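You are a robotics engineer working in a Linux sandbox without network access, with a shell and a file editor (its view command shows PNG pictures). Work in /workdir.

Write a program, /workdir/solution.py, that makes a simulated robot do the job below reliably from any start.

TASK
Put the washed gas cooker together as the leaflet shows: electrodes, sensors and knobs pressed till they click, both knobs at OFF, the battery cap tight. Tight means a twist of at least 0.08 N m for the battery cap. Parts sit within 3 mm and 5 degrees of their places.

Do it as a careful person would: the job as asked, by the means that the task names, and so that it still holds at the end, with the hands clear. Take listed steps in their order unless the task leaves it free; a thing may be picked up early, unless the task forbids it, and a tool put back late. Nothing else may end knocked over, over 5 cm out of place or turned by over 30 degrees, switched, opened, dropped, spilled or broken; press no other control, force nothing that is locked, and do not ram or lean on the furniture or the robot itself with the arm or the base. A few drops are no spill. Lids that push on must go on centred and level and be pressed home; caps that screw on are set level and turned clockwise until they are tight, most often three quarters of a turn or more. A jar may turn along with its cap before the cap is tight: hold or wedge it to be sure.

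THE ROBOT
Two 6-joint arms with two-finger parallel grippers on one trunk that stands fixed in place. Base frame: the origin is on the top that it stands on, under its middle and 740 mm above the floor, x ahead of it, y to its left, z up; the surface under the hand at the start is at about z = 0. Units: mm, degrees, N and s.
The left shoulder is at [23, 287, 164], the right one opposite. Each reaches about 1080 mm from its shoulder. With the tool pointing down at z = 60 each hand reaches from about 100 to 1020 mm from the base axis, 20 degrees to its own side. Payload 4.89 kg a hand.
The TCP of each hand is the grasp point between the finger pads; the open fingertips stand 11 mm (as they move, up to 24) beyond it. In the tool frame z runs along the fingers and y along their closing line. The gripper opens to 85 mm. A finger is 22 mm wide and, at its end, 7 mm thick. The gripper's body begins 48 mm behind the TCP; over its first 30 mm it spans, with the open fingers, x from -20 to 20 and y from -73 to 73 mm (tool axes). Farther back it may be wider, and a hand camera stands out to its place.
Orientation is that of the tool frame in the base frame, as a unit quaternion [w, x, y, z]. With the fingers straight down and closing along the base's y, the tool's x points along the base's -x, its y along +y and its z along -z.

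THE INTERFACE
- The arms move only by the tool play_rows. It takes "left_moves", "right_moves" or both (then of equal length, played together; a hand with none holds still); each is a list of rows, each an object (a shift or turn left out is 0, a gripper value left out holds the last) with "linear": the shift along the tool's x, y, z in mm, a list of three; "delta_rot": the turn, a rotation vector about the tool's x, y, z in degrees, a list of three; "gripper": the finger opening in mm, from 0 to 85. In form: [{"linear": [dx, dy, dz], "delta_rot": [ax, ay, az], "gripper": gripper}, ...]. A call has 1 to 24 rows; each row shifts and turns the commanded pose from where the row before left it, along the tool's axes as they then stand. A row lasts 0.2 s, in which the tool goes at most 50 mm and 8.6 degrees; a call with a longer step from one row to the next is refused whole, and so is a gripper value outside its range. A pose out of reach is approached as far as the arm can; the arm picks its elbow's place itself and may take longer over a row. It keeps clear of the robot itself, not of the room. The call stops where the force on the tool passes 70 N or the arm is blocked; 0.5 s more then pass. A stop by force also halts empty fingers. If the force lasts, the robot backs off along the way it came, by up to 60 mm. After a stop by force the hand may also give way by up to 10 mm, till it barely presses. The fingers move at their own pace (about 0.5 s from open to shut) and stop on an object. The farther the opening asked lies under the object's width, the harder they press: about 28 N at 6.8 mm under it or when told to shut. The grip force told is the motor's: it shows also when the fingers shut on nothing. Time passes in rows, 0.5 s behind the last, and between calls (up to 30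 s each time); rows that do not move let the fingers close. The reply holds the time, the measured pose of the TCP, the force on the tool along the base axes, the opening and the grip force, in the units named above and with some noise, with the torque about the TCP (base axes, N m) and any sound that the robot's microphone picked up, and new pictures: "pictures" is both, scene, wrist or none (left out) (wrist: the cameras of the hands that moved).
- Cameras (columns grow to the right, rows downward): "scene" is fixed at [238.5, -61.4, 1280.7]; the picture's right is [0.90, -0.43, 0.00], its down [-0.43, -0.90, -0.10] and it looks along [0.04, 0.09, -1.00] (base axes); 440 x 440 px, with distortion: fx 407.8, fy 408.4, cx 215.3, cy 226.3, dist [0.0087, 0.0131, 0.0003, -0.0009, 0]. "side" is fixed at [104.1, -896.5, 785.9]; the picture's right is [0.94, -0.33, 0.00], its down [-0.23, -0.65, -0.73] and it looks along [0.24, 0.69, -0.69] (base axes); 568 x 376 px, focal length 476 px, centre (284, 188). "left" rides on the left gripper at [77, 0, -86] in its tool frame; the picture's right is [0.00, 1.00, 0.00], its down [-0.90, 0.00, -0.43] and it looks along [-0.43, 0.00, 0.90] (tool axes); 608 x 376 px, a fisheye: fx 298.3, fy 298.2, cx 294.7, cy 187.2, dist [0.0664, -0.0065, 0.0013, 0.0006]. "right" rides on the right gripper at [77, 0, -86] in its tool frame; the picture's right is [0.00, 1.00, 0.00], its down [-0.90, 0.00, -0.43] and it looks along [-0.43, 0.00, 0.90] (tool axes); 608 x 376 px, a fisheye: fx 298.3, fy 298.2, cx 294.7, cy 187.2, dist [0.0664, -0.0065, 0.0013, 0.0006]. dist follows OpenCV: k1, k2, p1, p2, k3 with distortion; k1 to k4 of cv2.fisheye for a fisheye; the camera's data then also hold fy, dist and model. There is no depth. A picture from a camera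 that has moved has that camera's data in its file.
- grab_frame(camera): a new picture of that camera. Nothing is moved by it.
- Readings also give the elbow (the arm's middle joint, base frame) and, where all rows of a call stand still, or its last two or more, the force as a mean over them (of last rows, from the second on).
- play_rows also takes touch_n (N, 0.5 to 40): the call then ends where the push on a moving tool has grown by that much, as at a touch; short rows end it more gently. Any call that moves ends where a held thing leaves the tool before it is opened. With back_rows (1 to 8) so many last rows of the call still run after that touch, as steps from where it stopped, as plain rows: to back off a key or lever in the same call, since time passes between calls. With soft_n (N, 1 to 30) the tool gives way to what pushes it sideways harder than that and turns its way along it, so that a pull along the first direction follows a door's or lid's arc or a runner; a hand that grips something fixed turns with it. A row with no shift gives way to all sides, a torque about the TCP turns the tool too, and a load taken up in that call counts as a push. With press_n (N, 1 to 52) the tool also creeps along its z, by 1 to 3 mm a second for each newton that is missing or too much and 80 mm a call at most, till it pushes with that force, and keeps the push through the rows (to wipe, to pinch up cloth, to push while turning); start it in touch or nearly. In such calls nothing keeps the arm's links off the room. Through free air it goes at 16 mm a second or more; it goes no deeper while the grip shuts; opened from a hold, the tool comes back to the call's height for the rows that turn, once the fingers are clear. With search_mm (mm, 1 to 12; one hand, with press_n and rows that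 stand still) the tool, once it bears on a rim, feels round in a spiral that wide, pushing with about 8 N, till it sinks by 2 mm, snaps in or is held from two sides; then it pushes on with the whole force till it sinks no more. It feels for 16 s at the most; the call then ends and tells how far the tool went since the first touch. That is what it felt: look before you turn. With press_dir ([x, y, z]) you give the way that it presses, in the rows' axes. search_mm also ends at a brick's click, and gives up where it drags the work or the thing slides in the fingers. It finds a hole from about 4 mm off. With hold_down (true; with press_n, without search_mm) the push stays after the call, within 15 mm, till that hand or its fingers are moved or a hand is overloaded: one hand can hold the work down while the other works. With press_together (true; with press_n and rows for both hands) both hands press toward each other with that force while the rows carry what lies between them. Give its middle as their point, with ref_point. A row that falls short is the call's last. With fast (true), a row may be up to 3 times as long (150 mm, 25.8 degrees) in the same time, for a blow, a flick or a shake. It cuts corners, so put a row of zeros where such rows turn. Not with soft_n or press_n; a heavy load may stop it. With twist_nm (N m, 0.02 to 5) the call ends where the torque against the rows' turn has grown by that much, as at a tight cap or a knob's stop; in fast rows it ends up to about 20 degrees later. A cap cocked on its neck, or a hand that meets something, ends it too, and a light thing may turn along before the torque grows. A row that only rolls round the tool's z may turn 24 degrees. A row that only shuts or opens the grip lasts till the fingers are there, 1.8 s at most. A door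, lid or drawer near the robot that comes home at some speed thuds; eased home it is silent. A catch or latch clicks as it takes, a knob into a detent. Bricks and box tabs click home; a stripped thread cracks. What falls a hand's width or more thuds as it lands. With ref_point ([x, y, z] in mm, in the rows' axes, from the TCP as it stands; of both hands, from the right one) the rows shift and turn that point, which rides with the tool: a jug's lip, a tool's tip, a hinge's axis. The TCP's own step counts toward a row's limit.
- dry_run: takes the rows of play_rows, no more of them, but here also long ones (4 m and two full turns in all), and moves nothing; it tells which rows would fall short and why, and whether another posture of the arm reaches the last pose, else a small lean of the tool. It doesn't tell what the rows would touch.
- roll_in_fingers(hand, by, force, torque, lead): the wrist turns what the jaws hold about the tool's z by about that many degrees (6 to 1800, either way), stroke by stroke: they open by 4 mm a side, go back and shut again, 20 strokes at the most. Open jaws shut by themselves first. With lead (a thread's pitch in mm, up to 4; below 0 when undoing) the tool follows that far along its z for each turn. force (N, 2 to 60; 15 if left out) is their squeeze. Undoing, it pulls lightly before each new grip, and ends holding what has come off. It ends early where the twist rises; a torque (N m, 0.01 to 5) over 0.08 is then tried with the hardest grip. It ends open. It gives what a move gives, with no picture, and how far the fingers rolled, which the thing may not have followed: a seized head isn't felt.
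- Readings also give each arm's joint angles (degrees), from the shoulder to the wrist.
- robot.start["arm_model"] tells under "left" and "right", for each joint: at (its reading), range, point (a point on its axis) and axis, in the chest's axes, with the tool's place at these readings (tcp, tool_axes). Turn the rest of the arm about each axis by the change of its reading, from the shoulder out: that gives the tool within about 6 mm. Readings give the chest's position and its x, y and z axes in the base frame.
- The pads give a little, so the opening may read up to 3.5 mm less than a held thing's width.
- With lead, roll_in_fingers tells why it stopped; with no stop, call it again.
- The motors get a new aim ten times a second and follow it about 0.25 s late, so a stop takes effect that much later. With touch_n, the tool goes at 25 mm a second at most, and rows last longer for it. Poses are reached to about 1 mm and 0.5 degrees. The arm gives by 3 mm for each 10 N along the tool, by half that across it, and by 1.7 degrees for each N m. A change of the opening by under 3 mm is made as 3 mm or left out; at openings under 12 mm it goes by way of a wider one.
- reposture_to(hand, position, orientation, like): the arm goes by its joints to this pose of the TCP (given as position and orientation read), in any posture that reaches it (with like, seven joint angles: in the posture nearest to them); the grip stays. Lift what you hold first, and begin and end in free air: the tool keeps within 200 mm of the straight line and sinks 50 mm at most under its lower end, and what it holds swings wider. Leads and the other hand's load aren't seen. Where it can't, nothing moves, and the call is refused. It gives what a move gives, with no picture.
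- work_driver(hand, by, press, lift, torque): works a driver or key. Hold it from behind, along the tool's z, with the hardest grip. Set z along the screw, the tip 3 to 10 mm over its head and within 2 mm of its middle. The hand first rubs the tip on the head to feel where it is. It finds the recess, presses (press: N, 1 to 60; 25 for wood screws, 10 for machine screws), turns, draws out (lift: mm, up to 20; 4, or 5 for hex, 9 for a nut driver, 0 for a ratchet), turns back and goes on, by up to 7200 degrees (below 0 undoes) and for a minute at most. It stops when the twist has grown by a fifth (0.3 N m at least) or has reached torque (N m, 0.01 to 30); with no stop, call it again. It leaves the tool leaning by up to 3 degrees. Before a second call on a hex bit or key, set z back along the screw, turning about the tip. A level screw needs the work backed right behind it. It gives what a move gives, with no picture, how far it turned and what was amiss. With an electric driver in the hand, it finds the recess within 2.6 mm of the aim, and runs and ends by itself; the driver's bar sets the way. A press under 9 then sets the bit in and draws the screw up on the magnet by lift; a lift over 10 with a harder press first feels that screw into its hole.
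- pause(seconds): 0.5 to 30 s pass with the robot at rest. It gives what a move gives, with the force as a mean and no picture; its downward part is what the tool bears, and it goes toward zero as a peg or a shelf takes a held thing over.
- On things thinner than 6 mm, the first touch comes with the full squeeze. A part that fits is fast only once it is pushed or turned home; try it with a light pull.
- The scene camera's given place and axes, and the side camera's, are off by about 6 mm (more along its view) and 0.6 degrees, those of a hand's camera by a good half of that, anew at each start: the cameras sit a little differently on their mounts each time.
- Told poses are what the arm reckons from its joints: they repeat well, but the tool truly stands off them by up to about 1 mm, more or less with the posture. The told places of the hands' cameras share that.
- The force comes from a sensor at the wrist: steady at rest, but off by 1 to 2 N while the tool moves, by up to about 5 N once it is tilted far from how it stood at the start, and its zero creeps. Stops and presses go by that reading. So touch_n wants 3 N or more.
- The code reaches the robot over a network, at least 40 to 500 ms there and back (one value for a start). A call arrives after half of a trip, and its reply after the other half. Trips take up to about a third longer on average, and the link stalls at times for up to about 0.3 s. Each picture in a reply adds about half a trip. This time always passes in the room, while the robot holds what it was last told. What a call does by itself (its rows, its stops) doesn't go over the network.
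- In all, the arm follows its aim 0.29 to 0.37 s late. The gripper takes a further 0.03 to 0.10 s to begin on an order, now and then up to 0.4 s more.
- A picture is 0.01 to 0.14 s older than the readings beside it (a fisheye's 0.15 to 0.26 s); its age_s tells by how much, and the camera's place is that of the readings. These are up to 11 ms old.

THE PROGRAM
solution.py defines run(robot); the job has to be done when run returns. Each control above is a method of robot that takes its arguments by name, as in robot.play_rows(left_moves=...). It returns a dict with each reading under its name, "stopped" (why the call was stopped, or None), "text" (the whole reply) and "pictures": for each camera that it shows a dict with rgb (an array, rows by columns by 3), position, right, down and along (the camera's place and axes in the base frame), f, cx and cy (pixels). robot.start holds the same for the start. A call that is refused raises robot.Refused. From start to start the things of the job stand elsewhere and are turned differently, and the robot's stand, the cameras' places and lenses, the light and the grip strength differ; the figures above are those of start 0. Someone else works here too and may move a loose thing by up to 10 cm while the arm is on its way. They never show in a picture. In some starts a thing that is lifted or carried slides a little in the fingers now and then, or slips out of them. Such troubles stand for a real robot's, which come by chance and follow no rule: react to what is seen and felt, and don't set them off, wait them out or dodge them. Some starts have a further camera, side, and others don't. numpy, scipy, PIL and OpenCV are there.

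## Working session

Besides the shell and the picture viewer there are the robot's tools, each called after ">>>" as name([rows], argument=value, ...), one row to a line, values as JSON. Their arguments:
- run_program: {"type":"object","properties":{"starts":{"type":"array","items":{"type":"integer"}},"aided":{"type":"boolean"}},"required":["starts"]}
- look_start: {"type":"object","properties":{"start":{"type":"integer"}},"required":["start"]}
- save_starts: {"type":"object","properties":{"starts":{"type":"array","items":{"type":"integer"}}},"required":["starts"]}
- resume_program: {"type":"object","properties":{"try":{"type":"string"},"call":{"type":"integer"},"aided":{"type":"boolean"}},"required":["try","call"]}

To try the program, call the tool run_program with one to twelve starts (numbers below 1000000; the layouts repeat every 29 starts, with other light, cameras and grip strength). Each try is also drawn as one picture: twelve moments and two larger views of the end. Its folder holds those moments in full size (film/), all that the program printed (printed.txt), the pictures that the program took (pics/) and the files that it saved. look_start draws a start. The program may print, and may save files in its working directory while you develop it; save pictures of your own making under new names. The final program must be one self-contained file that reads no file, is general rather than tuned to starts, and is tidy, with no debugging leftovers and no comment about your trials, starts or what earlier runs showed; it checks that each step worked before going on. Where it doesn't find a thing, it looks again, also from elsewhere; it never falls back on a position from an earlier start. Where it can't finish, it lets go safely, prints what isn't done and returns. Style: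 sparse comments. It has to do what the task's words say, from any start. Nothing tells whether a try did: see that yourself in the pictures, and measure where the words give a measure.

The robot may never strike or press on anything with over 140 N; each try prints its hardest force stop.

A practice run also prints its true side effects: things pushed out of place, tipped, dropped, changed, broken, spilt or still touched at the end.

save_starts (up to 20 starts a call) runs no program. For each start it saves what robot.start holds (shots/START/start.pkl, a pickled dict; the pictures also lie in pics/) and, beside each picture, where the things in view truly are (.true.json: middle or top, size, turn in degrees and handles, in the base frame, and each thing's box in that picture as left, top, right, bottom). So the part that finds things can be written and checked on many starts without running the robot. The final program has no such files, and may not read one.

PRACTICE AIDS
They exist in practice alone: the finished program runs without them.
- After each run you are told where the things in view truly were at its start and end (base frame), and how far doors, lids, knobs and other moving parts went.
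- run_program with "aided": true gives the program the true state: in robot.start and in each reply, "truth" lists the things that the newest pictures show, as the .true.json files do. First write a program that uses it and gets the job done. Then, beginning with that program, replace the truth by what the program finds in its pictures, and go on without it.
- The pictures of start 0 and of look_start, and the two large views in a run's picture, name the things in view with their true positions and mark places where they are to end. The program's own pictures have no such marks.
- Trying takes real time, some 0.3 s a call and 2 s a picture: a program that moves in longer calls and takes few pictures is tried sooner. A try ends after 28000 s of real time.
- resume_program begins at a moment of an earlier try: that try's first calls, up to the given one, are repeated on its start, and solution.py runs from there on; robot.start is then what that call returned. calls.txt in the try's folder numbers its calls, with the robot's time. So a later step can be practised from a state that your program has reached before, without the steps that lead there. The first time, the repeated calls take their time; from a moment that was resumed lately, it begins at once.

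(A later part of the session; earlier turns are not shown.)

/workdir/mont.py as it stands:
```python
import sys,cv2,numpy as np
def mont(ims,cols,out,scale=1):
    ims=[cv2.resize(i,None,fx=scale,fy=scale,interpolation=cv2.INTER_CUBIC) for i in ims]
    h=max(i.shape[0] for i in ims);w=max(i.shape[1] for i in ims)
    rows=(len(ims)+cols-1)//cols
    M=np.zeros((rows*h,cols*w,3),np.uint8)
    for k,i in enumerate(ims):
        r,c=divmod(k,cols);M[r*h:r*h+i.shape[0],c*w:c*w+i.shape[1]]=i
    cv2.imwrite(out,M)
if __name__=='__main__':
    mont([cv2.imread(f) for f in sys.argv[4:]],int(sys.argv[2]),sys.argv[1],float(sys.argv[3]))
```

```bash
cd /workdir && cat src/e_find.py src/f_hand.py
```

```text
# ---------------------------------------------------------------- finding things

class Chart:
    """A patch of the table as a grid: rows along x, columns along y."""

    def __init__(self, low, high, pitch):
        self.pitch = pitch
        self.xy = np.stack(np.meshgrid(*(np.arange(a, b, pitch) for a, b in zip(low, high)), indexing='ij'), -1)

    def points(self, z):
        return np.dstack([self.xy, np.full(self.xy.shape[:2], z)])

    def picture(self, view, z, window=np.s_[:, :]):
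        """What a view shows on a level plane, and where it is not hidden."""
        uv = view.project(self.points(z)[window])
        return sample(view.rgb, uv), cv2.erode(sample(view.free, uv), np.ones((5, 5), np.uint8))

    def stamp(self, points, values, size):
        """A correlation kernel that holds the values at the points."""
        half = int(size / self.pitch) + 2
        kernel = np.zeros((2 * half + 1, 2 * half + 1), np.float32)
        np.add.at(kernel, tuple((points[:, :2] / self.pitch + half).round().astype(int).T), values)
        return kernel


def correlate(image, kernel):
    return cv2.filter2D(image.astype(np.float32), -1, kernel, borderType=cv2.BORDER_CONSTANT)


def slopes(image, blur):
    image = cv2.GaussianBlur(image, (0, 0), blur)
    return np.stack([cv2.Sobel(image, cv2.CV_32F, 0, 1), cv2.Sobel(image, cv2.CV_32F, 1, 0)]) / 8


def find_cooker(views, low, high, pitch):
    """Seeks the pale plate with its two burner discs; gives its pose and how well it matches."""
    chart = Chart(np.array(low) - 230, np.array(high) + 230, pitch)
    outline = np.vstack([segment(a, b, 3) for a, b in zip(PLATE, np.roll(PLATE, -1, 0))])
    rims = np.vstack([circle(b.disc.radius, 0, b.centre[:2]) for b in BURNERS])
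    inward, warmer, seen = 0, 0, 0
    for view in views:
        rgb, free = chart.picture(view, PLATE_HEIGHT)
        pale, warm = slopes(np.log(rgb[..., 2] + 10), 1.2), slopes(hue_of(rgb).sum(-1), 1.2)
        inward, warmer = (total + free * g / (norm(g, 0) + soft)
                          for total, g, soft in ((inward, pale, 0.03), (warmer, warm, 0.015)))
        seen = seen + free
    inward, warmer = (total / np.maximum(seen, 1) ** 0.5 for total in (inward, warmer))
    best, edge = (-1, None), int(230 / pitch)
    for yaw in np.arange(-16, 16.1, 2):
        score = 0
        for field, edges, sign in ((inward, outline, 1), (warmer, outline, -1), (warmer, rims, -1)):
            edges = moved(turn(Z, yaw), edges)
            normals = sign * np.cross(Z, edges[:, 3:]) / len(edges) / 3
            score = score + sum(correlate(field[i], chart.stamp(edges, normals[:, i], 250)) for i in (0, 1))
        score = score[edge:-edge, edge:-edge]
        if score.max() > best[0]:
            spot = chart.xy[edge:-edge, edge:-edge].reshape(-1, 2)[score.argmax()]
            best = score.max(), upright(*spot, PLATE_HEIGHT, yaw)
    return best[::-1]


def sharpness(eye, points):
    return np.interp(norm(points - eye), (120, 330, 440), (3, 1, 0))


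class Search:
    """Seeks parts in a patch of the table, in several views at once."""

    def __init__(self, views, low, high):
        self.views = views
        self.charts = {pitch: Chart(low, high, pitch) for pitch in (1, 2)}
        self.fields = {}

    def field(self, z, pitch):
        """Edge directions on a level plane, as cosine and sine of the doubled angle; off-plane edges fade."""
        if (z, pitch) not in self.fields:
            chart = self.charts[pitch]
            total = np.zeros((3, *chart.xy.shape[:2]), np.float32)
            for view in self.views:
                first, last = ((view.eye[:2] + d - chart.xy[0, 0]) // pitch for d in (-310, 310))
                window = tuple(slice(int(max(a, 0)), int(max(b, 0))) for a, b in zip(first, last))
                if chart.xy[window].size:
                    rgb, free = chart.picture(view, z, window)
                    tones = np.dstack([np.log(rgb.mean(-1) + 10), hue_of(rgb) * np.float32(2)])
                    a, b = slopes(tones, 0.8)
                    strength = (a * a + b * b).sum(-1) + 0.05 ** 2
                    weight = free * sharpness(view.eye, chart.points(z)[window])
                    total[:, *window] += weight * np.stack([(a * a - b * b).sum(-1), (2 * a * b).sum(-1), strength]) / strength
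            self.fields[z, pitch] = total[:2] / (total[2] + 0.15)
        return self.fields[z, pitch]

    def candidates(self, kind, restings, allowed, count):
        """The poses at which the outline of a part, resting in one of the given ways, matches best."""
        pitch = 1 if kind.shape.radius < 10 else 2
        chart, scores = self.charts[pitch], []
        for T in restings:
            edges = moved(T, kind.outline(apply(inverse(T), 1e4 * Z)))
            a, b = edges[:, 3], edges[:, 4]
            levels = PLANES[np.abs(edges[:, 2:3] - PLANES).argmin(1)]
            score = 0
            for z in set(levels):
                for field, values in zip(self.field(z, pitch), (b * b - a * a, -2 * a * b)):
                    kernel = chart.stamp(edges, values * (levels == z), np.abs(edges[:, :2]).max())
                    score = score + correlate(field, kernel)
            scores.append(score / (a * a + b * b).sum())
        best, which, poses = np.max(scores, 0) * allowed(chart.xy), np.argmax(scores, 0), []
        for _ in range(count):
            i = np.unravel_index(best.argmax(), best.shape)
            poses.append((shift(*chart.xy[i]) @ restings[which[i]], best[i]))
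            cv2.circle(best, (int(i[1]), int(i[0])), 12 // pitch, 0, -1)
        return poses


def colour_match(kind, T, view):
    """How well a part's colour, taken against the wood round it, suits its kind."""
    middle = apply(T, Z * kind.shape.height / 2)
    skin = apply(T, kind.skin(apply(inverse(T), view.eye)))
    ground = circle(max(kind.shape.radius, 12) + 10, 0, middle[:2], 32)[:, :3]
    tones = []
    for points in (skin, ground):
        points = points[view.shows(points)]
        if len(points) < 4:
            return 0
        rgb = sample(view.rgb, view.project(points))
        tones.append(np.median(np.column_stack([hue_of(rgb), np.log(rgb.mean(1) + 10)]), 0))
    usual, spread = COLOURS[kind.colour]
    return np.exp(-0.25 * (((tones[0] - tones[1] - usual) / spread) ** 2).sum())


def judge(thing, views, loose=3, spans=(4, 3, 2, 1.5)):
    """Fits a resting part to the best views of it; gives the pose and a score, or no score if none shows it."""
    kind, T = thing.kind, thing.pose
    probes = apply(T, kind.hull())
    worth = [sharpness(v.eye, thing.middle) * max(v.shows(probes).mean() - 0.4, 0) for v in views]
    views = [views[i] for i in np.argsort(worth)[:-4:-1] if worth[i] > 0.3 * max(worth)]
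    if not views:
        return T, None
    middle = shift(*thing.middle)
    x, met, seen = fit(views, kind.edges, lambda x: middle @ upright(*x) @ inverse(middle) @ T, np.zeros(4),
                       (loose, loose, 0.3, 8 if thing.lying or not kind.round else 0.001), spans)
    T = middle @ upright(*x) @ inverse(middle) @ T
    colours = [colour_match(kind, T, view) for view in views]
    judge.last = met, colours  #D
    return T, met * ((max(colours) + np.mean(colours)) / 2) ** 0.5


def line_up_knob(view, T):
    """Turns a knob's pose so that its x lies along the white line; also tells how well the line was seen."""
    angles = np.arange(0, 360, 3)
    rays = compass(angles)[:, None] * np.arange(7, 16)[:, None] + 24 * Z
    light = sample(view.rgb, view.project(apply(T, rays))).mean((1, 2))
    light = sum(weight * np.roll(light, k) for k, weight in ((-8, -1.5), (-1, 1), (0, 1), (1, 1), (8, -1.5)))
    middle = T @ turn(Z, angles[light.argmax()]) @ shift(x=9, z=24)
    sides = np.vstack([segment((-6.5, y, 0), (6.5, y, 0), 0.5) for y in (-2, 2)])
    middle, met, seen = refine([view], lambda eye: sides, middle, (0, 2, 0, 0, 0, 30), (4, 3, 2, 1.5, 1.5, 1.5))
    return T @ turn(Z, heading_of((inverse(T) @ middle)[:3, 0])), met * seen


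# ---------------------------------------------------------------- driving a hand

PARKED = np.array([-30., -35, 100, 65, 90, 0])


class Hand:
    """One arm with its gripper and camera. It keeps track of the commanded pose, as rows are relative to it."""

    def __init__(self, robot, side, readings):
        self.robot, self.side, self.readings = robot, side, readings
        self.arm = Arm(robot.start['arm_model'][side], np.array(robot.start['chest position']))
        self.aim = self.pose
        self.mount = np.zeros(6)
        self.held = self.in_hand = self.other = None

    def read(self, name):
        return self.readings[f'{self.side}_{name}']

    @property
    def pose(self):
        T = frame(self.read('position'))
        T[:3, :3] = Rotation.from_quat(np.roll(self.read('orientation'), -1)).as_matrix()
        return T

    @property
    def joints(self):
        return np.delete(self.read('joint angles'), 2)

    @property
    def width(self):
        return self.read('width')

    @property
    def force(self):
        return np.array(self.read('contact_force'))

    @property
    def load(self):
        points = apply(self.in_hand, self.held.kind.hull()) if self.held else np.zeros((0, 3))
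        return np.column_stack([points, np.zeros(len(points))])

    def carry(self, thing, in_hand=None):
        self.held, self.in_hand = thing, in_hand

    def balls(self, q=None):
        groups = self.arm.balls(self.joints if q is None else q, hand_balls(self.width))
        balls = np.vstack([g[0] for g in groups] + [self.arm.column])
        return balls[balls[:, 3] > 8]

    def note(self, reply):
        self.readings.update({k: v for k, v in reply.items() if k.startswith(('left_', 'right_'))})
        return reply

    def play(self, poses=(), rest=0, grip=None, **options):
        """Plays rows through the poses, then rests for some rows. It ends early at a stop."""
        poses = list(poses)
        poses += [poses[-1] if poses else self.aim] * rest
        for i in range(0, len(poses), 24):
            stations = [self.aim] + poses[i:i + 24]
            steps = [inverse(A) @ B for A, B in zip(stations, stations[1:])]
            rows = [{'linear': D[:3, 3].round(4).tolist(), 'delta_rot': rotvec_of(D).round(4).tolist()} for D in steps]
            if grip is not None:
                rows[0]['gripper'] = float(np.clip(grip, 0, 85))
            given = {k: v for k, v in options.items() if k != 'pictures' or i + 24 >= len(poses)}
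            reply = self.note(self.robot.play_rows(**{f'{self.side}_moves': rows}, **given))
            far, turned = gap(stations[-1], self.pose)
            if reply['stopped'] or far > 6 or turned > 4:
                self.aim = self.pose
                break
            self.aim = stations[-1]
        return reply

    def settle(self):
        """In free air the commanded pose is where the hand is, but for a little scatter."""
        far, turned = gap(self.aim, self.pose)
        self.aim = between(self.aim, self.pose, 0.3 if far < 1.3 else 0.9, 0.2 if turned < 0.8 else 0.9)

    def grip(self, width):
        return self.play(rest=1, grip=width)

    def straight(self, goal, step=20, **options):
        reply = self.play(line(self.aim, goal, step), **options)
        if not reply['stopped'] and gap(goal, self.pose)[0] < 6:
            self.settle()
        return reply

    def exactly(self, goal, within=0.6, step=20):
        """Goes straight to a pose in free air, and once more if the hand came to rest beside it."""
        self.straight(goal, step, rest=1)
        for _ in range(3):
            far, turned = norm((self.pose - goal)[:2, 3]), gap(goal, self.pose)[1]
            if far < within and turned < 0.8:
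                break
            self.play([shift(z=2.5) @ goal, goal], rest=1)
            self.settle()

    def follow(self, stations, goal, **options):
        """Goes along a joint-space path that ends at the pose goal, easing in and out."""
        dense = [self.arm.tool(q) for q in joint_path(stations, 0.4)[1:-1]] + [goal]
        gaps = np.array([gap(A, B) for A, B in zip([self.aim] + dense, dense)])
        used = np.cumsum(np.max(gaps / [44, 7.6], 1))
        marks = np.r_[0.4, np.linspace(1.1, used[-1] - 1.1, int(max(used[-1] - 2.2, 0) + 2)), used[-1] - 0.4]
        marks = np.sort(marks[(marks > 0) & (marks < used[-1])])
        poses = [self.aim]
        for T in [dense[i] for i in np.searchsorted(used, marks)] + [goal]:
            poses += line(poses[-1], T, 49, 8.4)
        reply = self.play(poses[1:], **options)
        far, turned = gap(goal, self.pose)
        if far < 6 and turned < 4:
            self.settle()
        return reply

    def view(self, reply=None):
        if not reply or self.side not in reply['pictures']:
            reply = self.play(rest=2, pictures='wrist')
        view = View(reply['pictures'][self.side], self.mount, self.pose)
        view.hide_fingers(self.width)
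        near, far, _ = self.arm.balls(self.joints, hand_balls(self.width))
        view.hide_balls(np.vstack([near[0], far[0, :6], self.arm.column, self.other.balls(), MAST]))
        return view
```

```bash
cd /workdir && cat src/g_job.py
```

```text
# ---------------------------------------------------------------- the job

@dataclass
class Plan:
    """The poses at the start and at the end are the part's, turned about its axis as the hold needs it."""
    hand: Hand
    hold: Hold
    start: np.ndarray
    end: np.ndarray
    cost: float


class Job:
    def __init__(self, robot):
        readings = dict(robot.start)
        self.hands = left, right = [Hand(robot, side, readings) for side in ('left', 'right')]
        left.other, right.other = right, left
        self.cooker = None
        self.things = []
        self.seats = seats()
        self.rng = np.random.default_rng(0)

    # ------------------------------------------------------------ getting about

    def room(self, hand, without=None, other_parked=False):
        C = self.cooker
        posts = [post for shape, p in FITTINGS for post in shape.posts(apply(C, p))]
        posts += [post for t in self.things if t is not without for post in t.kind.posts(t.pose)]
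        blocks = [block(C, C[2, 3], (X, PLATE[0]), (Y, PLATE[0]), (-X, PLATE[2]), (-Y, PLATE[2])),
                  block(C, 300, ((-0.75, 0, 0.66), (165, 0, -61)), (Y, 230 * Y), (-Y, -230 * Y)),
                  block(frame(C[:3, 3]), 2000, (-X, 385 * X)), block(frame(C[:3, 3]), 2000, (-Y, 610 * Y)),
                  block(frame(C[:3, 3]), 140, (Y, -650 * Y))]
        other = hand.other.balls(PARKED if other_parked else None)
        return Room(np.array(posts), blocks, np.vstack([other + [0, 0, 0, 22], MAST]))

    def travel(self, hand, goal, grip=None, look=False):
        q, room = hand.arm.joints(goal), self.room(hand, hand.held)
        balls = np.vstack([hand_balls(max(hand.width, grip or 0)), hand.load])
        stations = None if q is None else plan_path(
            hand.arm, hand.joints, q, lambda Q: arm_clearance(hand.arm, Q, balls, room), self.rng)
        if stations is None:
            raise Trouble(f'the {hand.side} arm finds no way')
        reply = hand.follow(stations, goal, grip=grip, **(dict(rest=2, pictures='wrist') if look else {}))
        if gap(goal, hand.pose)[0] > 6:
            raise Trouble(f'the {hand.side} arm was stopped on its way')
        return hand.view(reply) if look else None

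    def park(self, hand):
        if np.abs(hand.joints - PARKED).max() > 3:
            self.travel(hand, hand.arm.tool(PARKED))

    def ease(self, hand, thing, hold, poses):
        """A cost for gripping the thing at each pose, with the ways there and back: infinite without room."""
        costs, ways = np.full(len(poses), np.inf), {}
        for i, T in enumerate(np.array(poses) @ hold.pose):
            stops = T, T @ shift(z=-18), T @ shift(z=-thing.kind.look_back), shift(z=50) @ T
            way = list(itertools.takewhile(lambda q: q is not None, map(hand.arm.joints, stops)))
            if len(way) == 4 and np.ptp(way, axis=0).max() < 60:
                ways[i] = way
        if ways:
            Q, room = np.array(list(ways.values())), self.room(hand, thing, other_parked=True)
            balls = np.vstack([hand_balls(hold.width), hand_balls(hold.opening)[4:]])
            clear = arm_clearance(hand.arm, Q.reshape(-1, 6), balls, room, landing=True).reshape(-1, 4).min(1)
            strain = np.abs(Q[:, 0, 5]) / 70 + np.maximum(np.abs(Q[:, 0, 5]) - 155, 0) / 2 + np.abs(Q[:, 0, 1]) / 30
            costs[list(ways)] = np.where(clear > 0.8, 40 / np.clip(clear, 0.8, 14) + strain, np.inf)
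        return costs

    def change_cost(self, hand):
        return 4 * (np.abs(hand.other.joints - PARKED).max() > 3)

    def plan(self, thing, goal, starts=None, start_costs=0):
        """The easiest way to take a thing, where it is or from one of the starts, to its goal. May be None."""
        kind, best = thing.kind, None
        starts = thing.turned() if starts is None else starts
        ends = [goal @ turn(Z, a) for a in kind.turns]
        for hold, hand in itertools.product(sorted(kind.holds(thing), key=lambda h: h.cost), self.hands):
            cost = hold.cost + self.change_cost(hand)
            if best and cost + 6 > best.cost:
                continue
            picks = self.ease(hand, thing, hold, starts) + start_costs
            if cost + picks.min() + 3 >= (best.cost if best else np.inf):
                continue
            places = self.ease(hand, thing, hold, ends)
            keyed = kind is KNOB and len(starts) == len(ends)
            i, j = [np.argmin(picks + places)] * 2 if keyed else (np.argmin(picks), np.argmin(places))
            cost += picks[i] + places[j]
            if cost < (best.cost if best else np.inf):
                best = Plan(hand, hold, starts[i], ends[j], cost)
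        if best: print('  plan', kind.name, best.hand.side, best.hold.cost, np.round(rotvec_of(best.start @ best.hold.pose)), round(best.cost, 1))  #D
        return best

    def free_spots(self, thing, near):
        """Places on the table with room round them (x, y, z, cost), the best first."""
        grid = np.array(list(itertools.product(range(130, 700, 20), range(-520, 521, 20), [0])), float)
        grid[:, 1] += self.cooker[1, 3]
        room = self.room(self.hands[0], thing)
        room.balls = np.vstack([MAST] + [hand.arm.column + [0, 0, 0, 90] for hand in self.hands])
        probes = np.column_stack([grid[:, :2], np.ones(len(grid)), 0 * grid[:, 0]])[:, None]
        room_left = room.clearance(probes, landing=True, floor=False) - max(thing.kind.shape.radius, 17)
        costs, spots = norm(grid - near) / 60 + np.maximum(45 - room_left, 0) / 2, []
        for i in np.argsort(costs):
            if room_left[i] > 12 and all(norm(grid[i] - spot[:3]) > 70 for spot in spots):
                spots.append(np.r_[grid[i], costs[i]])
        return np.array(spots)

    def plan_shift(self, thing, goal):
        """A way to move a thing to a spot on the table from which it can be taken to its goal. May be None."""
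        kind, picks, starts = thing.kind, [], thing.turned()
        for hold, hand in itertools.product(kind.shifting_holds() if thing.lying else kind.holds(thing), self.hands):
            cost = hold.cost + self.change_cost(hand)
            if len(picks) < 3 or cost + 3 < picks[2].cost:
                costs = self.ease(hand, thing, hold, starts) + cost
                if costs.min() < np.inf:
                    picks.append(Plan(hand, hold, starts[costs.argmin()], goal, costs.min()))
                    picks.sort(key=lambda p: p.cost)
        rest = shift(-kind.shape.height / 2, 0, kind.shape.radius) @ LYING if thing.lying else shift()
        spots = self.free_spots(thing, (thing.middle + goal[:3, 3]) / 2)
        for plan, some in itertools.product(picks[:3], (spots[:6], spots[6:18])):
            poses = np.array([upright(*spot[:3], yaw) @ rest for spot in some for yaw in range(0, 360, 30)])
            costs = self.ease(plan.hand, thing, plan.hold, poses) + np.repeat(some[:, 3], 12)
            onward = np.isfinite(costs).any() and self.plan(thing, goal, poses[costs < np.inf], costs[costs < np.inf])
            if onward:
                plan.end = onward.start
                print('  shift', plan.hand.side, round(plan.cost, 1), plan.hold.cost, round(plan.hold.width), np.round(plan.end[:3, 3]))  #D
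                return plan
        return None

    # ------------------------------------------------------------ handling

    def take(self, thing, plan):
        hand, hold, kind = plan.hand, plan.hold, thing.kind
        grasp = inverse(thing.pose) @ plan.start @ hold.pose
        plan.end = plan.end @ inverse(plan.start) @ thing.pose
        self.park(hand.other)
        view = self.travel(hand, thing.pose @ grasp @ shift(z=-kind.look_back), hold.opening, look=True)
        loose = (0.3, 3, 3, 8, 0.5, 0) if thing.lying else (3, 3, 0.2, 0, 0, 10 * (kind is PAN_SUPPORT))
        T, met, seen = refine([view], kind.edges, thing.pose, loose, (8, 5, 3, 2, 1.5, 1.5))
        print('  look', np.round(T[:3, 3], 1), np.round(gap(T, thing.pose), 1), round(met, 2), round(seen, 2))  #D
        if met < 0.4:
            raise Trouble(f'the {kind.name} is not where it was')
        if kind is KNOB:
            T, met = line_up_knob(view, T)
            print('  knob line', heading_of(T[:3, 0]), met)  #D
        thing.pose = T
        G = thing.pose @ grasp
        hand.straight(G @ shift(z=-kind.look_back / 2))
        if thing.lying:
            hand.straight(shift(z=4) @ G, 8)
            hand.play(line(hand.aim, shift(z=-4) @ G, 1), touch_n=3)
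            if fingertip(hold.width) - fingertip(hold.opening) > 0.8:
                hand.play([hand.aim @ shift(z=fingertip(hold.opening) - fingertip(hold.width))])
        else:
            hand.play(line(hand.aim, G, 5), touch_n=5)
        print('  at', np.round((inverse(G) @ hand.pose)[:3, 3], 1), hand.force)  #D
        hand.grip(0)
        print('  shut', np.round((inverse(G) @ hand.pose)[:3, 3], 1), hand.force, hand.width)  #D
        slip = (inverse(G) @ hand.pose)[:3, 3] * [1, 0, 1]
        in_hand = shift(*-slip) @ inverse(grasp)
        hand.carry(thing, in_hand)
        hand.straight(shift(z=8) @ hand.aim, 4)
        hand.straight(shift(z=42) @ hand.aim, 14)
        print('  lifted', hand.force, hand.width)  #D
        if abs(hand.width - hold.width) > 3.8 and not (thing.lying and hand.width > 5):
            raise Trouble(f'the {kind.name} is not in the hand')

    def check_hold(self, hand, view):
        kind = hand.held.kind
        half = shift(z=kind.shape.height / 2)
        T, met, seen = refine([view], lambda eye: moved(inverse(half), kind.edges(apply(half, eye))),
                              hand.pose @ hand.in_hand @ half, (0.7, 0.7, 0.5, 1.5, 1.5, 2 * (kind is PAN_SUPPORT)))
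        D = inverse(hand.pose @ hand.in_hand @ half) @ T
        print('  in hand', np.round(D[:3, 3], 1), np.round(rotvec_of(D), 1), round(met, 2), round(seen, 2))  #D
        if met > 0.4 and not isinstance(kind, Rod):
            hand.in_hand = inverse(hand.pose) @ T @ inverse(half)
        if kind is KNOB:
            T, met = line_up_knob(view, hand.pose @ hand.in_hand)
            print('  knob line in hand', rotvec_of(inverse(hand.pose @ hand.in_hand) @ T), met)  #D
            hand.in_hand = inverse(hand.pose) @ T

    def local_cooker(self, view):
        C, met, seen = refine([view], cooker_edges, self.cooker, (1, 1, 0.5, 0.05, 0.05, 0.2), (3, 2, 1.5, 1.5))
        print('  cooker', np.round((C - self.cooker)[:3, 3], 1), np.round(rotvec_of(inverse(self.cooker) @ C), 2), round(met, 2), round(seen, 2))  #D
        return C

    def put(self, seat, plan):
        hand, kind, thing = plan.hand, seat.kind, plan.hand.held
        place = inverse(self.cooker) @ plan.end
        view = self.travel(hand, shift(z=kind.entry + 22) @ self.cooker @ place @ inverse(hand.in_hand), look=True)
        self.check_hold(hand, view)
        if kind.shape.bore < 30:
            view.hide(apply(hand.pose @ hand.in_hand, kind.hull()))
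        P = self.local_cooker(view) @ place @ inverse(hand.in_hand)
        hand.exactly(shift(z=kind.entry + 2) @ P, step=10)
        r = hand.play(line(hand.aim, shift(z=-4) @ P, 2 if kind.entry < 20 else 4), touch_n=4)
        print('  down', np.round((hand.pose - P)[:3, 3], 1), hand.force)  #D
        hand.play(rest=8, press_n=kind.push or 6, press_dir=(-hand.aim[2, :3]).tolist())
        print('  pressed', np.round((hand.pose - P)[:3, 3], 1), hand.force, hand.width)  #D
        hand.aim = hand.pose
        return P

    def let_go(self, seat, plan):
        hand, kind, thing = plan.hand, seat.kind, plan.hand.held
        thing.pose, thing.seated, seat.thing = self.cooker @ seat.pose, True, thing
        hand.carry(None)
        hand.grip(plan.hold.opening)
        view = hand.view(hand.straight(hand.aim @ shift(z=-kind.look_back), rest=2, pictures='wrist'))
        C = self.local_cooker(view)
        T, met, seen = refine([view], kind.edges, C @ seat.pose, (2, 2, 2, 3, 3, 5 * (kind is PAN_SUPPORT)))
        if kind is KNOB: T = line_up_knob(view, T)[0]  #D
        D = inverse(C @ seat.pose) @ T
        print('  seated', np.round(D[:3, 3], 1), np.round(rotvec_of(D), 1), round(met, 2), round(seen, 2))  #D

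    def set_down(self, plan):
        hand, thing, pose = plan.hand, plan.hand.held, plan.end
        P = pose @ inverse(hand.in_hand)
        self.travel(hand, shift(z=35) @ P)
        hand.straight(shift(z=thing.kind.shape.radius * thing.lying + 4) @ P, 12)
        hand.play(line(hand.aim, shift(z=-3) @ P, 1.5), touch_n=3)
        print('  set down', np.round((hand.pose - P)[:3, 3], 1), hand.force, hand.width)  #D
        thing.pose = pose
        hand.carry(None)
        hand.grip(hand.width + 12)
        hand.straight(hand.aim @ shift(z=-45))
```

```bash
cd /workdir && cat dev/sv.py dev/spy.py dev/load.py dev/mkdata.py
```

```text
SURVEY_HEIGHT = 225
BOX = np.vstack([segment(a, b, 20)[:, :3] - z * Z for a, b in zip(PLATE, np.roll(PLATE, 1, 0)) for z in (0, PLATE_HEIGHT)])


def reachable(job, hand, poses):
    room, balls = job.room(hand, None, other_parked=True), hand_balls(85)
    Q = [hand.arm.joints(T) for T in poses]
    ok = np.array([q is not None for q in Q])
    if ok.any():
        ok[ok] = arm_clearance(hand.arm, np.array([q for q in Q if q is not None]), balls, room) > 25
    return ok, Q


def calibrate(job, hand):
    views, middle = [], job.cooker[:3, 3]
    toward = (hand.arm.base - middle) * [1, 1, 0] / norm(hand.arm.base - middle)
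    for yaw in (90, 0, -90):
        poses = [shift(*(middle + toward * d)[:2], SURVEY_HEIGHT) @ facing(yaw + t) for d in (20, 80, 140, 200) for t in (0, 20, -20)]
        ok, Q = reachable(job, hand, poses)
        if ok.any():
            views.append(job.travel(hand, poses[ok.argmax()], 85, look=True))
    if len(views) < 3:
        print('no calibration', hand.side, len(views))
        return views
    C, score = find_cooker(views, middle[:2] - 50, middle[:2] + 50, 2)

    def prepare(x):
        for view in views:
            view.remount(x[4:])
    x, met, seen = fit(views, cooker_edges, lambda x: C @ upright(*x[:4]), np.zeros(10), (5, 5, 0.4, 2, 3, 3, 4, 0.4, 0.4, 0.4), (10, 8, 6, 4, 3, 2, 2, 1.5), prepare)
    job.cooker, hand.mount = C @ upright(*x[:4]), x[4:]
    print('calibrated', hand.side, round(score, 2), np.round(job.cooker[:3, 3], 1), round(heading_of(job.cooker[:3, 0]), 2), np.round(x[4:], 2), round(met, 2), round(seen, 2))
    return views


def table_cells(job):
    cells = Chart((10, -600), (740, 601), 25).points(5).reshape(-1, 3) + job.cooker[1, 3] * Y
    local = apply(inverse(job.cooker), cells)
    free = (np.abs(local[:, 1]) > 220) | (local[:, 0] < -140)
    for x, y, r in [(*h.arm.base[:2], 85) for h in job.hands] + [(0, 0, 75)]:
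        free &= norm(cells[:, :2] - [x, y]) > r
    return cells[free]


def sharpness(eye, cells):
    return np.interp(norm(cells - eye), (330, 440), (1, 0))


def look_over(job, hand, cells, wanted, views, least):
    poses = [shift(x, y + job.cooker[1, 3], SURVEY_HEIGHT) @ facing(yaw) for x in range(50, 640, 80) for y in range(-520, 521, 80) for yaw in range(0, 360, 45)]
    ok, Q = reachable(job, hand, poses)
    poses, Q = [T for T, k in zip(poses, ok) if k], np.array([q for q in Q if q is not None])[ok[[q is not None for q in Q]]]
    covers = []
    for T in poses:
        x, y, _ = apply(inverse(T), cells).T
        covers.append(sharpness(apply(T, CAMERA_IN_HAND), cells) * (x < 115) * (x > -np.where(np.abs(y) < 70, 170, 110)))
    covers = np.array(covers)
    while True:
        gains = covers @ wanted / (1 + np.abs(Q - hand.joints).max(1) / 300)
        i = gains.argmax()
        if gains[i] < least:
            return
        covers[i] = 0
        try:
            view = job.travel(hand, poses[i], 85, look=True)
        except Trouble as e:
            print(e)
            continue
        view.hide(apply(job.cooker, BOX))
        wanted *= 1 - 0.9 * sharpness(view.eye, cells) * view.shows(cells)
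        0 and print('view', hand.side, np.round(poses[i][:2, 3]), round(gains[i]), round(wanted.sum()), (wanted > 0.5).sum())
        views.append(view)


def run(robot):
    t0 = _time.time()
    robot = Spy(robot)
    job = Job(robot)
    views = [hand.view(robot.start) for hand in job.hands]
    for name in ('scene', 'side'):
        if name in robot.start['pictures']:
            views.append(View(robot.start['pictures'][name]))
            views[-1].hide_balls(np.vstack([hand.balls() for hand in job.hands] + [MAST]))
    job.cooker, score = find_cooker(views, (300, -600), (620, 700), 4)
    cells = table_cells(job)
    wanted, views, state = np.ones(len(cells)), [], {}
    hands = job.hands if job.cooker[1, 3] > 0 else job.hands[::-1]
    for hand in hands:
        job.park(hand.other)
        for view in calibrate(job, hand):
            view.hide(apply(job.cooker, BOX))
            wanted *= 1 - 0.9 * sharpness(view.eye, cells) * view.shows(cells)
        state[hand.side] = job.cooker, hand.mount
        look_over(job, hand, cells, wanted, views, 18 if hand is hands[0] else 6)
    _pk.dump(state, open('state.pkl', 'wb'))
    print(len(views), (wanted > 0.5).sum(), round(_time.time() - t0))


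import pickle as _pk, time as _time
class Spy:
    def __init__(s,robot):
        s._r=robot;s.start=robot.start;s.Refused=robot.Refused;s.n=0;s.f=open('log.pkl','wb');s.t=0
        _pk.dump(('start',{},robot.start,''),s.f);s.tag=''
    def __getattr__(s,name):
        def call(**kw):
            s.n+=1
            r=getattr(s._r,name)(**kw)
            _pk.dump((name,kw,r,s.tag),s.f);s.f.flush();s.t=r.get('time_s',s.t);s.last=r
            extra={k:v for k,v in r.items() if not k.startswith(('left_','right_','chest','text','pictures','time','stopped','truth','every row','stops so far')) and 'joints allow' not in k}
            if r['stopped'] or extra: print('   #%d'%s.n,name,{k:v for k,v in kw.items() if 'moves' not in k},str(r['stopped'])[:110],extra or '')
            return r
        return call
def rd(h,tag=''):
    print('#%d'%h.robot.n,tag,h.side,np.round(h.pose[:3,3],1),'aim-',np.round((h.aim-h.pose)[:3,3],1),'F',h.force,'M',h.read('moment'),'w',h.width,h.read('grasp_force'))
import glob,pickle,json,sys,os,cv2,numpy as np
sys.path.insert(0,'/workdir')
from mont import mont
for _f in sorted(glob.glob('/workdir/src/*.py')): exec(compile(open(_f).read(),_f,'exec'))
def pk(f): return pickle.load(open(f,'rb'))
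def bgr(a): return np.ascontiguousarray(a[...,::-1])
def tool_of(rd,h):
    M=np.eye(4);M[:3,:3]=Rotation.from_quat(np.roll(rd[h+'_orientation'],-1)).as_matrix();M[:3,3]=rd[h+'_position'];return M
def oldview(l,mount=np.zeros(6)):
    v=View(l[2],mount,tool_of(l[3],l[1]));v.hide_fingers(l[3][l[1]+'_width']);return v
def overlay(v,T,E,scale=3,half=None,centre=None,g=0.8,mask=False):
    uv=v.project(apply(T,E[:,:3]))
    im=v.rgb.copy()
    if mask: im[v.free==0]=im[v.free==0]*.6+[0,0,90]
    c=np.round(uv.mean(0) if centre is None else v.project(np.array(centre,float))).astype(int)
    if half:
        hx,hy=half if isinstance(half,tuple) else (half,half)
        im=cv2.copyMakeBorder(im,400,400,400,400,0);c=np.clip(c,0,[607,375]);im=im[c[1]+400-hy:c[1]+400+hy,c[0]+400-hx:c[0]+400+hx];uv=uv-c+[hx,hy]
    im=(255*(im/max(1,im.max()))**g).astype(np.uint8)
    im=cv2.resize(bgr(im),None,fx=scale,fy=scale,interpolation=cv2.INTER_CUBIC)
    for p in uv: cv2.circle(im,tuple(np.round(((p+.5)*scale-.5)*8).astype(int).clip(-30000,30000)),8,(0,255,0),-1,cv2.LINE_AA,3)
    return cv2.rotate(im,cv2.ROTATE_180)
def freefit(views,model,P,names,spans=(5,3,2,1.5,1.5,1.5),mount=None):
    # model(P,eye_world)->world edges ; fit the named dims
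    x=np.array([P[n] for n in names],float)
    def px(x):
        Q=dict(P);Q.update(zip(names,x));out=[]
        for v in views:
            if mount: v.remount(np.array([Q[mount+str(i)] for i in range(6)]))
            out.append(model(Q,v.eye))
        return out
    for span in spans:
        sh=px(x);f=[seek_edges(v,s[:,:3],s[:,3:],span) for v,s in zip(views,sh)]
        uv,n,off,w0,seen=(np.concatenate(a) for a in zip(*f))
        J=[]
        for d in np.eye(len(x))*.02:
            s2=px(x+d);J.append(((np.vstack([v.project(s[:,:3]) for v,s in zip(views,s2)])-uv)*n).sum(1)/.02)
        J=np.clip(np.array(J).T,-30,30);st=np.zeros(len(x))
        for sc in (1,.5,.3,.3):
            w=w0/(1+((off-J@st)/(sc*span))**2)**2
            st=np.linalg.solve(J.T*w@J+np.eye(len(x))*.3,J.T*w@off)
        x=x+st
    px(x);P.update(zip(names,x));r=off-J@st
    print('met',round((w0*(abs(r)<1)).sum()/seen.sum(),2),'rms',round(np.sqrt((w*r*r).sum()/w.sum()),2),' '.join(f'{n}={P[n]:.2f}' for n in names))
def place(T,E): return np.hstack([apply(T,E[:,:3]),E[:,3:]@T[:3,:3].T])
def circ(r,z,c=(0,0),n=40): return circle(r,z,c,n)
def cont(rims,eye,c=(0,0),n=40,hole=False):
    circles=np.array([circle(r,z,c,n) for r,z in rims]);sight=circles[...,:3]-eye
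    reach=(sight/-sight[...,2:]*np.cross(circles[...,3:],Z)).sum(-1)
    return circles[np.argmin(reach,0) if hole else np.argmax(reach,0),np.arange(n)]
def seg(a,b,n): 
    a,b=np.array(a,float),np.array(b,float);return np.hstack([a+np.outer((np.arange(n)+.5)/n,b-a),np.tile((b-a)/norm(b-a),(n,1))])
def readlog(run):
    f=open(sorted(glob.glob(f'/workdir/runs/{run}*/log.pkl'),key=len)[0],'rb');out=[]
    while True:
        try: out.append(pickle.load(f))
        except Exception: return out
class FakeRobot:
    def __init__(s,start): s.start=start
def logviews(L,mounts=None):
    rdg=dict(L[0][2]);fr=FakeRobot(L[0][2]);H={s:Hand(fr,s,rdg) for s in('left','right')};H['left'].other,H['right'].other=H['right'],H['left']
    out=[]
    for n,(name,kw,r,tag) in enumerate(L):
        H['left'].note(r)
        for c in r.get('pictures',{}):
            if c in H:
                if mounts: H[c].mount=mounts[c]
                v=H[c].view(r);v.side=c;v.n=n;v.tag=tag;v.width=H[c].width;out.append(v)
    return out
def unproj(v,uv,z):
    from scipy.optimize import least_squares
    g=v.eye+v.pose[:3,2]*(z-v.eye[2])/v.pose[2,2]
    return least_squares(lambda p:v.project(np.array([*p,z]))-uv,g[:2]).x
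def why(job,hand,T,w,thing,landing=True):
    q=hand.arm.joints(T)
    if q is None: return 'no ik'
    room=job.room(hand,thing,True);tb=hand_balls(w);near,far,hb=hand.arm.balls(q,tb)
    c=[room.clearance(hb[:,i:i+1],landing)[0] for i in range(len(tb))];i=int(np.argmin(c))
    links=np.concatenate([near,far],1);links[...,3]+=8
    own=np.concatenate([near[:,:8],hand.arm.column[None]],1)
    return f'q={q.round()} hand {c[i]:.1f} ball {tb[i].round()} at {hb[0,i,:3].round(1)} links {room.clearance(links)[0]:.0f} own {ball_gap(hb,own)[0]-22:.0f} {ball_gap(far[:,5:],own)[0]-20:.0f} {ball_gap(hb[:,1:4],far[:,:9])[0]-12:.0f}'
def truth_of(s):
    out={}
    for f in sorted(glob.glob(f'/workdir/shots/{s%29}/**/*.true.json',recursive=True)):
        d=json.load(open(f));d=d if isinstance(d,list) else d.get('things',d)
        for t in d: out[(t['name'],tuple(t['centre']))]=t
    return list(out.values())
def true_cooker(s):
    t=[t for t in truth_of(s) if 'cooker' in t['name']][0]
    return upright(*t['centre'][:2],61.4,wrap(t['yaw']+90,180))@shift(x=-7.7)
def startviews(st):
    rdg=dict(st);fr=FakeRobot(st);H={s:Hand(fr,s,rdg) for s in('left','right')};H['left'].other,H['right'].other=H['right'],H['left']
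    vs=[H[s].view(st) for s in H]
    for c in('scene','side'):
        if c in st['pictures']:
            v=View(st['pictures'][c]);v.hide_balls(np.vstack([h.balls() for h in H.values()]+[MAST]));vs.append(v)
    return vs
def survey_data(run):
    d=glob.glob(f'/workdir/runs/{run}')[0];L=readlog(run);st=pk(d+'/state.pkl')
    V=logviews(L,{s:st[s][1] for s in st});C=[st[s][0] for s in st][-1]
    return [v for v in V if v.n>0],C
def data(s):
    C,D=pk(f'/workdir/data/{s}.pkl');V=[]
    for d in D:
        v=View.__new__(View);v.__dict__.update(d);v.rgb=v.rgb.astype(np.float32);V.append(v)
    return C,V
def datasets(): return sorted(int(os.path.basename(f)[:-4]) for f in glob.glob('/workdir/data/*.pkl'))
KINDS={k.name:k for k in {s.kind for s in seats()}}
def kind_of(n): return KINDS.get({'ignition battery':'battery','white spark electrode':'spark electrode','copper flame sensor':'flame sensor'}.get(n,n))
exec(open('/workdir/dev/load.py').read())
for d in sys.argv[1:]:
    s=int(d.split('start')[1]);V,C=survey_data(os.path.basename(d))
    L=readlog(os.path.basename(d));st=pk(d+'/state.pkl')
    V=[v for v in V if v.side in st]
    pickle.dump((C,[dict(v.__dict__,rgb=v.rgb.astype(np.uint8)) for v in V]),open(f'/workdir/data/{s}.pkl','wb'))
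```

```bash
cd /workdir && cat dev/t15.py dev/t16.py dev/t13.py dev/e3.py dev/e4.py dev/known0.py dev/t8.py; ls shots | head -50; ls shots/0; cat runs/015_start1/printed.txt | tail -40
```

```text
exec(open('/workdir/dev/load.py').read());exec(open('/workdir/dev/sv.py').read())
import time
out=[]
for s in map(int,sys.argv[1:]):
    C,V=data(s);t0=time.time()
    for v in V: v.hide(apply(C,BOX))
    S=Search(V,(0,C[1,3]-620),(760,C[1,3]+620));tr=truth_of(s)
    def allowed(xy):
        l=apply(inverse(C),np.dstack([xy,0*xy[...,0]]));return (np.abs(l[...,1])>215)|(l[...,0]<-135)
    for k in list(KINDS.values())+[RACK]:
        if k in(SENSOR,ELECTRODE): R=[upright(0,0,4.3,a)@shift(x=-17)@LYING for a in range(0,360,15)]
        elif k is RACK: R=[turn(Z,a) for a in range(-12,13,3)]
        elif k is PAN_SUPPORT: R=[turn(Z,a) for a in range(0,90,6)]
        else: R=[shift()]
        for T,sc in S.candidates(k,R,allowed,10 if k.shape.radius<10 else 6):
            th=Thing(k,T);T,j=judge(th,V);th.pose=T
            near=min(tr,key=lambda t:norm(np.array(t['centre'][:2])-th.middle[:2]));d=norm(np.array(near['centre'][:2])-th.middle[:2])
            out.append((s,k.name,sc,j,judge.last,th.middle,near['name'] if d<12 else '?',d,T))
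    print(s,round(time.time()-t0,1))
pickle.dump(out,open(f'/tmp/cand{sys.argv[1]}.pkl','wb'))
exec(open('/workdir/dev/load.py').read())
out=sum([pk(f) for f in glob.glob('/tmp/cand*.pkl')],[])
for n in list(KINDS)+['rack']:
    rows=[r for r in out if r[1]==n and r[3] is not None]
    good=[r for r in rows if kind_of(r[6]) is KINDS.get(n,0) and r[7]<4];bad=[r for r in rows if not any(r is g for g in good)]
    print(n,len(good),'true: low',[(r[0],round(float(r[2]),2),round(float(r[3]),2)) for r in sorted(good,key=lambda r:r[3])[:3]],'maxerr',round(max([r[7] for r in good] or [0]),1))
    if n in('gas knob','battery cap','rack','flame sensor','spark electrode'):
        c=2 if n not in('battery cap','rack') else 1;a=[sorted([round(float(r[3]),2) for r in rows if r[0]==s],reverse=True) for s in datasets()]
        print('    nth',[x[c-1] for x in a],'\n    next',[x[c] for x in a])
    else: print('    false',[(r[0],round(float(r[2]),2),round(float(r[3]),2),r[6]) for r in sorted(bad,key=lambda r:-r[3])[:3]])
exec(open('/workdir/dev/load.py').read());exec(open('/workdir/dev/sv.py').read())
ims=[]
for s in datasets():
    C,V=data(s)
    ch=Chart((0,C[1,3]-760),(760,C[1,3]-440),1.6);best=np.zeros(ch.xy.shape[:2]);im=np.zeros(best.shape+(3,))
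    for v in V:
        v.hide(apply(C,BOX));rgb,free=ch.picture(v,0);q=free*1000./norm(ch.points(5)-v.eye);q[q<1000/520]=0
        m=q>best;im[m]=rgb[m];best[m]=q[m]
    im=bgr(im.astype(np.uint8));im[::4,100]=(0,0,255);im=np.ascontiguousarray(im[::-1,::-1]);cv2.putText(im,str(s),(5,20),0,.7,(0,255,0),2)
    ims.append(im)
ims.append(ims[0]*0)
cv2.imwrite('/tmp/a.png',np.vstack([np.hstack(ims[:8]),np.hstack(ims[8:])]))
def run(robot):
    robot=Spy(robot);job=known0(robot)
    for seat in job.seats:
        if seat.kind in(BATTERY,BATTERY_CAP,KNOB): continue
        print('==',seat.kind.name,'#',robot.n,robot.t)
        thing=next(t for t in job.things if t.kind is seat.kind and not t.seated);goal=job.cooker@seat.pose
        robot.tag=seat.kind.name
        try:
            plan=job.plan(thing,goal)
            if not plan:
                plan=job.plan_shift(thing,goal);job.take(thing,plan);job.set_down(plan);plan=job.plan(thing,goal)
            job.take(thing,plan)
        except Trouble as e:
            print('TROUBLE',e)
            if plan.hand.held: return
            continue
        job.put(seat,plan);job.let_go(seat,plan)
def run(robot):
    robot=Spy(robot);job=known0(robot)
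    for seat in job.seats:
        thing=next(t for t in job.things if t.kind is seat.kind and not t.seated);goal=job.cooker@seat.pose
        if seat not in job.seats[-2:]:
            thing.pose,thing.seated,seat.thing=goal,True,thing;continue
        print('==',seat.kind.name,'#',robot.n,robot.t)
        robot.tag=seat.kind.name
        if seat.kind is KNOB: thing.pose=upright(191.7,-305.9,0,22)
        plan=job.plan(thing,goal);job.take(thing,plan);hand=plan.hand;kind=seat.kind
        if kind is BATTERY_CAP:
            place = inverse(job.cooker) @ plan.end
            view = job.travel(hand, shift(z=50) @ job.cooker @ place @ inverse(hand.in_hand), look=True)
            job.check_hold(hand, view);view.hide(apply(hand.pose @ hand.in_hand, kind.hull()))
            P = job.local_cooker(view) @ place @ inverse(hand.in_hand)
            hand.exactly(shift(z=24) @ P, step=10)
            r = hand.play(line(hand.aim, shift(z=-4) @ P, 1), touch_n=3)
            print('  down', np.round((hand.pose - P)[:3, 3], 1), hand.force)
            hand.play(rest=6,press_n=4,pictures='wrist');hand.aim=hand.pose
            print('  pressed', np.round((hand.pose - P)[:3, 3], 1), hand.force,hand.joints)
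            for i in range(2):
                r=hand.note(robot.roll_in_fingers(hand=hand.side,by=720,force=15,torque=0.12,lead=2))
                print(r['text'][:1500]);hand.aim=hand.pose
                print('  rolled', np.round((hand.pose - P)[:3, 3], 1), hand.force,hand.joints)
                hand.view()
                if r['stopped']:break
            hand.view(hand.straight(hand.aim @ shift(z=-50), rest=2, pictures='wrist'))
            return
        P=job.put(seat,plan);job.let_go(seat,plan)
def known0(robot):
    job=Job(robot);job.cooker=upright(447,10.6,61.4,-1.03);B=BURNERS
    job.hands[0].mount=np.array([1.46,.744,-.1,-.302,.101,.31]);job.hands[1].mount=np.array([-2.214,2.766,4.242,-.249,.369,.145])
    lie=lambda x,y,a:upright(x,y,4.3,a)@shift(x=-17)@LYING
    job.things=[Thing(k,T) for k,T in[(RACK,upright(245,0)),(ELECTRODE,lie(258.8,153.8,-44)),(ELECTRODE,lie(287.1,23.8,-75)),(SENSOR,lie(290.6,-122,90)),(SENSOR,lie(275.8,-43,-75)),
      (B[0].spill_ring,upright(191,294)),(B[1].spill_ring,upright(362,-334)),(B[0].head,upright(272,-484)),(B[1].head,upright(307,471)),(B[0].flame_ring,upright(41,190)),(B[1].flame_ring,upright(193,-415)),
      (B[0].cap,upright(525,-531)),(B[1].cap,upright(450,529)),(PAN_SUPPORT,upright(500,354,0,12)),(PAN_SUPPORT,upright(580,-330,0,13)),(BEZEL,upright(141,-5)),(BEZEL,upright(242,-214)),(BATTERY,upright(245,0,4)),
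      (KNOB,upright(164.5,173.5,0,-108)),(KNOB,upright(199,-312,0,10)),(BATTERY_CAP,upright(150.6,-86.6))]]
    return job
exec(open('/workdir/dev/load.py').read());exec(open('dev/known0.py').read());import time
job=known0(FakeRobot(pk('shots/0/start.pkl')))
for seat in job.seats:
    for thing in job.things:
        if thing.kind is seat.kind and not thing.seated:
            t=time.time();goal=job.cooker@seat.pose;plan=job.plan(thing,goal) or job.plan_shift(thing,goal);print('     ',seat.kind.name,bool(plan),round(time.time()-t,1),flush=True)
            if plan: thing.seated=True;thing.pose=job.cooker@seat.pose;break
0
1
10
11
12
13
14
15
16
17
18
19
2
20
21
22
23
24
25
26
27
28
3
4
5
6
7
8
9
pics
start.pkl
calibrated left 0.81 [431.5  10.7  61.5] 4.3 [ 1.4  -0.8  -4.67 -0.24 -0.02 -0.06] 0.73 0.82
calibrated right 0.72 [431.5   9.8  61.4] 4.67 [ 0.28  1.97 -3.63 -0.24 -0.03  0.02] 0.69 0.84
17 80 144
```

View /workdir/start0/pics/000_scene.png

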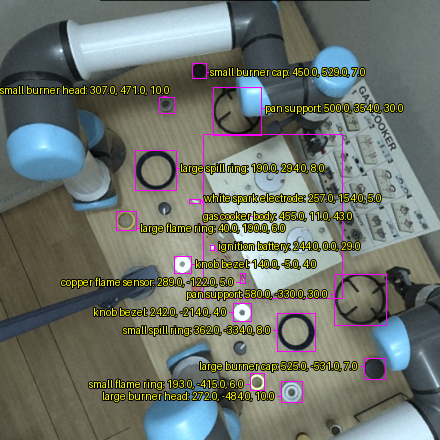

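```bash
cd /workdir && sed -i 's/    ims.append(im)$/    ims.append(np.ascontiguousarray(im[:,:200]))/' dev/t13.py && rm -f /tmp/a.png && timeout 300 python3 dev/t13.py && python3 -c "
import cv2;print(cv2.imread('/tmp/a.png').shape)"
```

```text
(950, 1600, 3)
```

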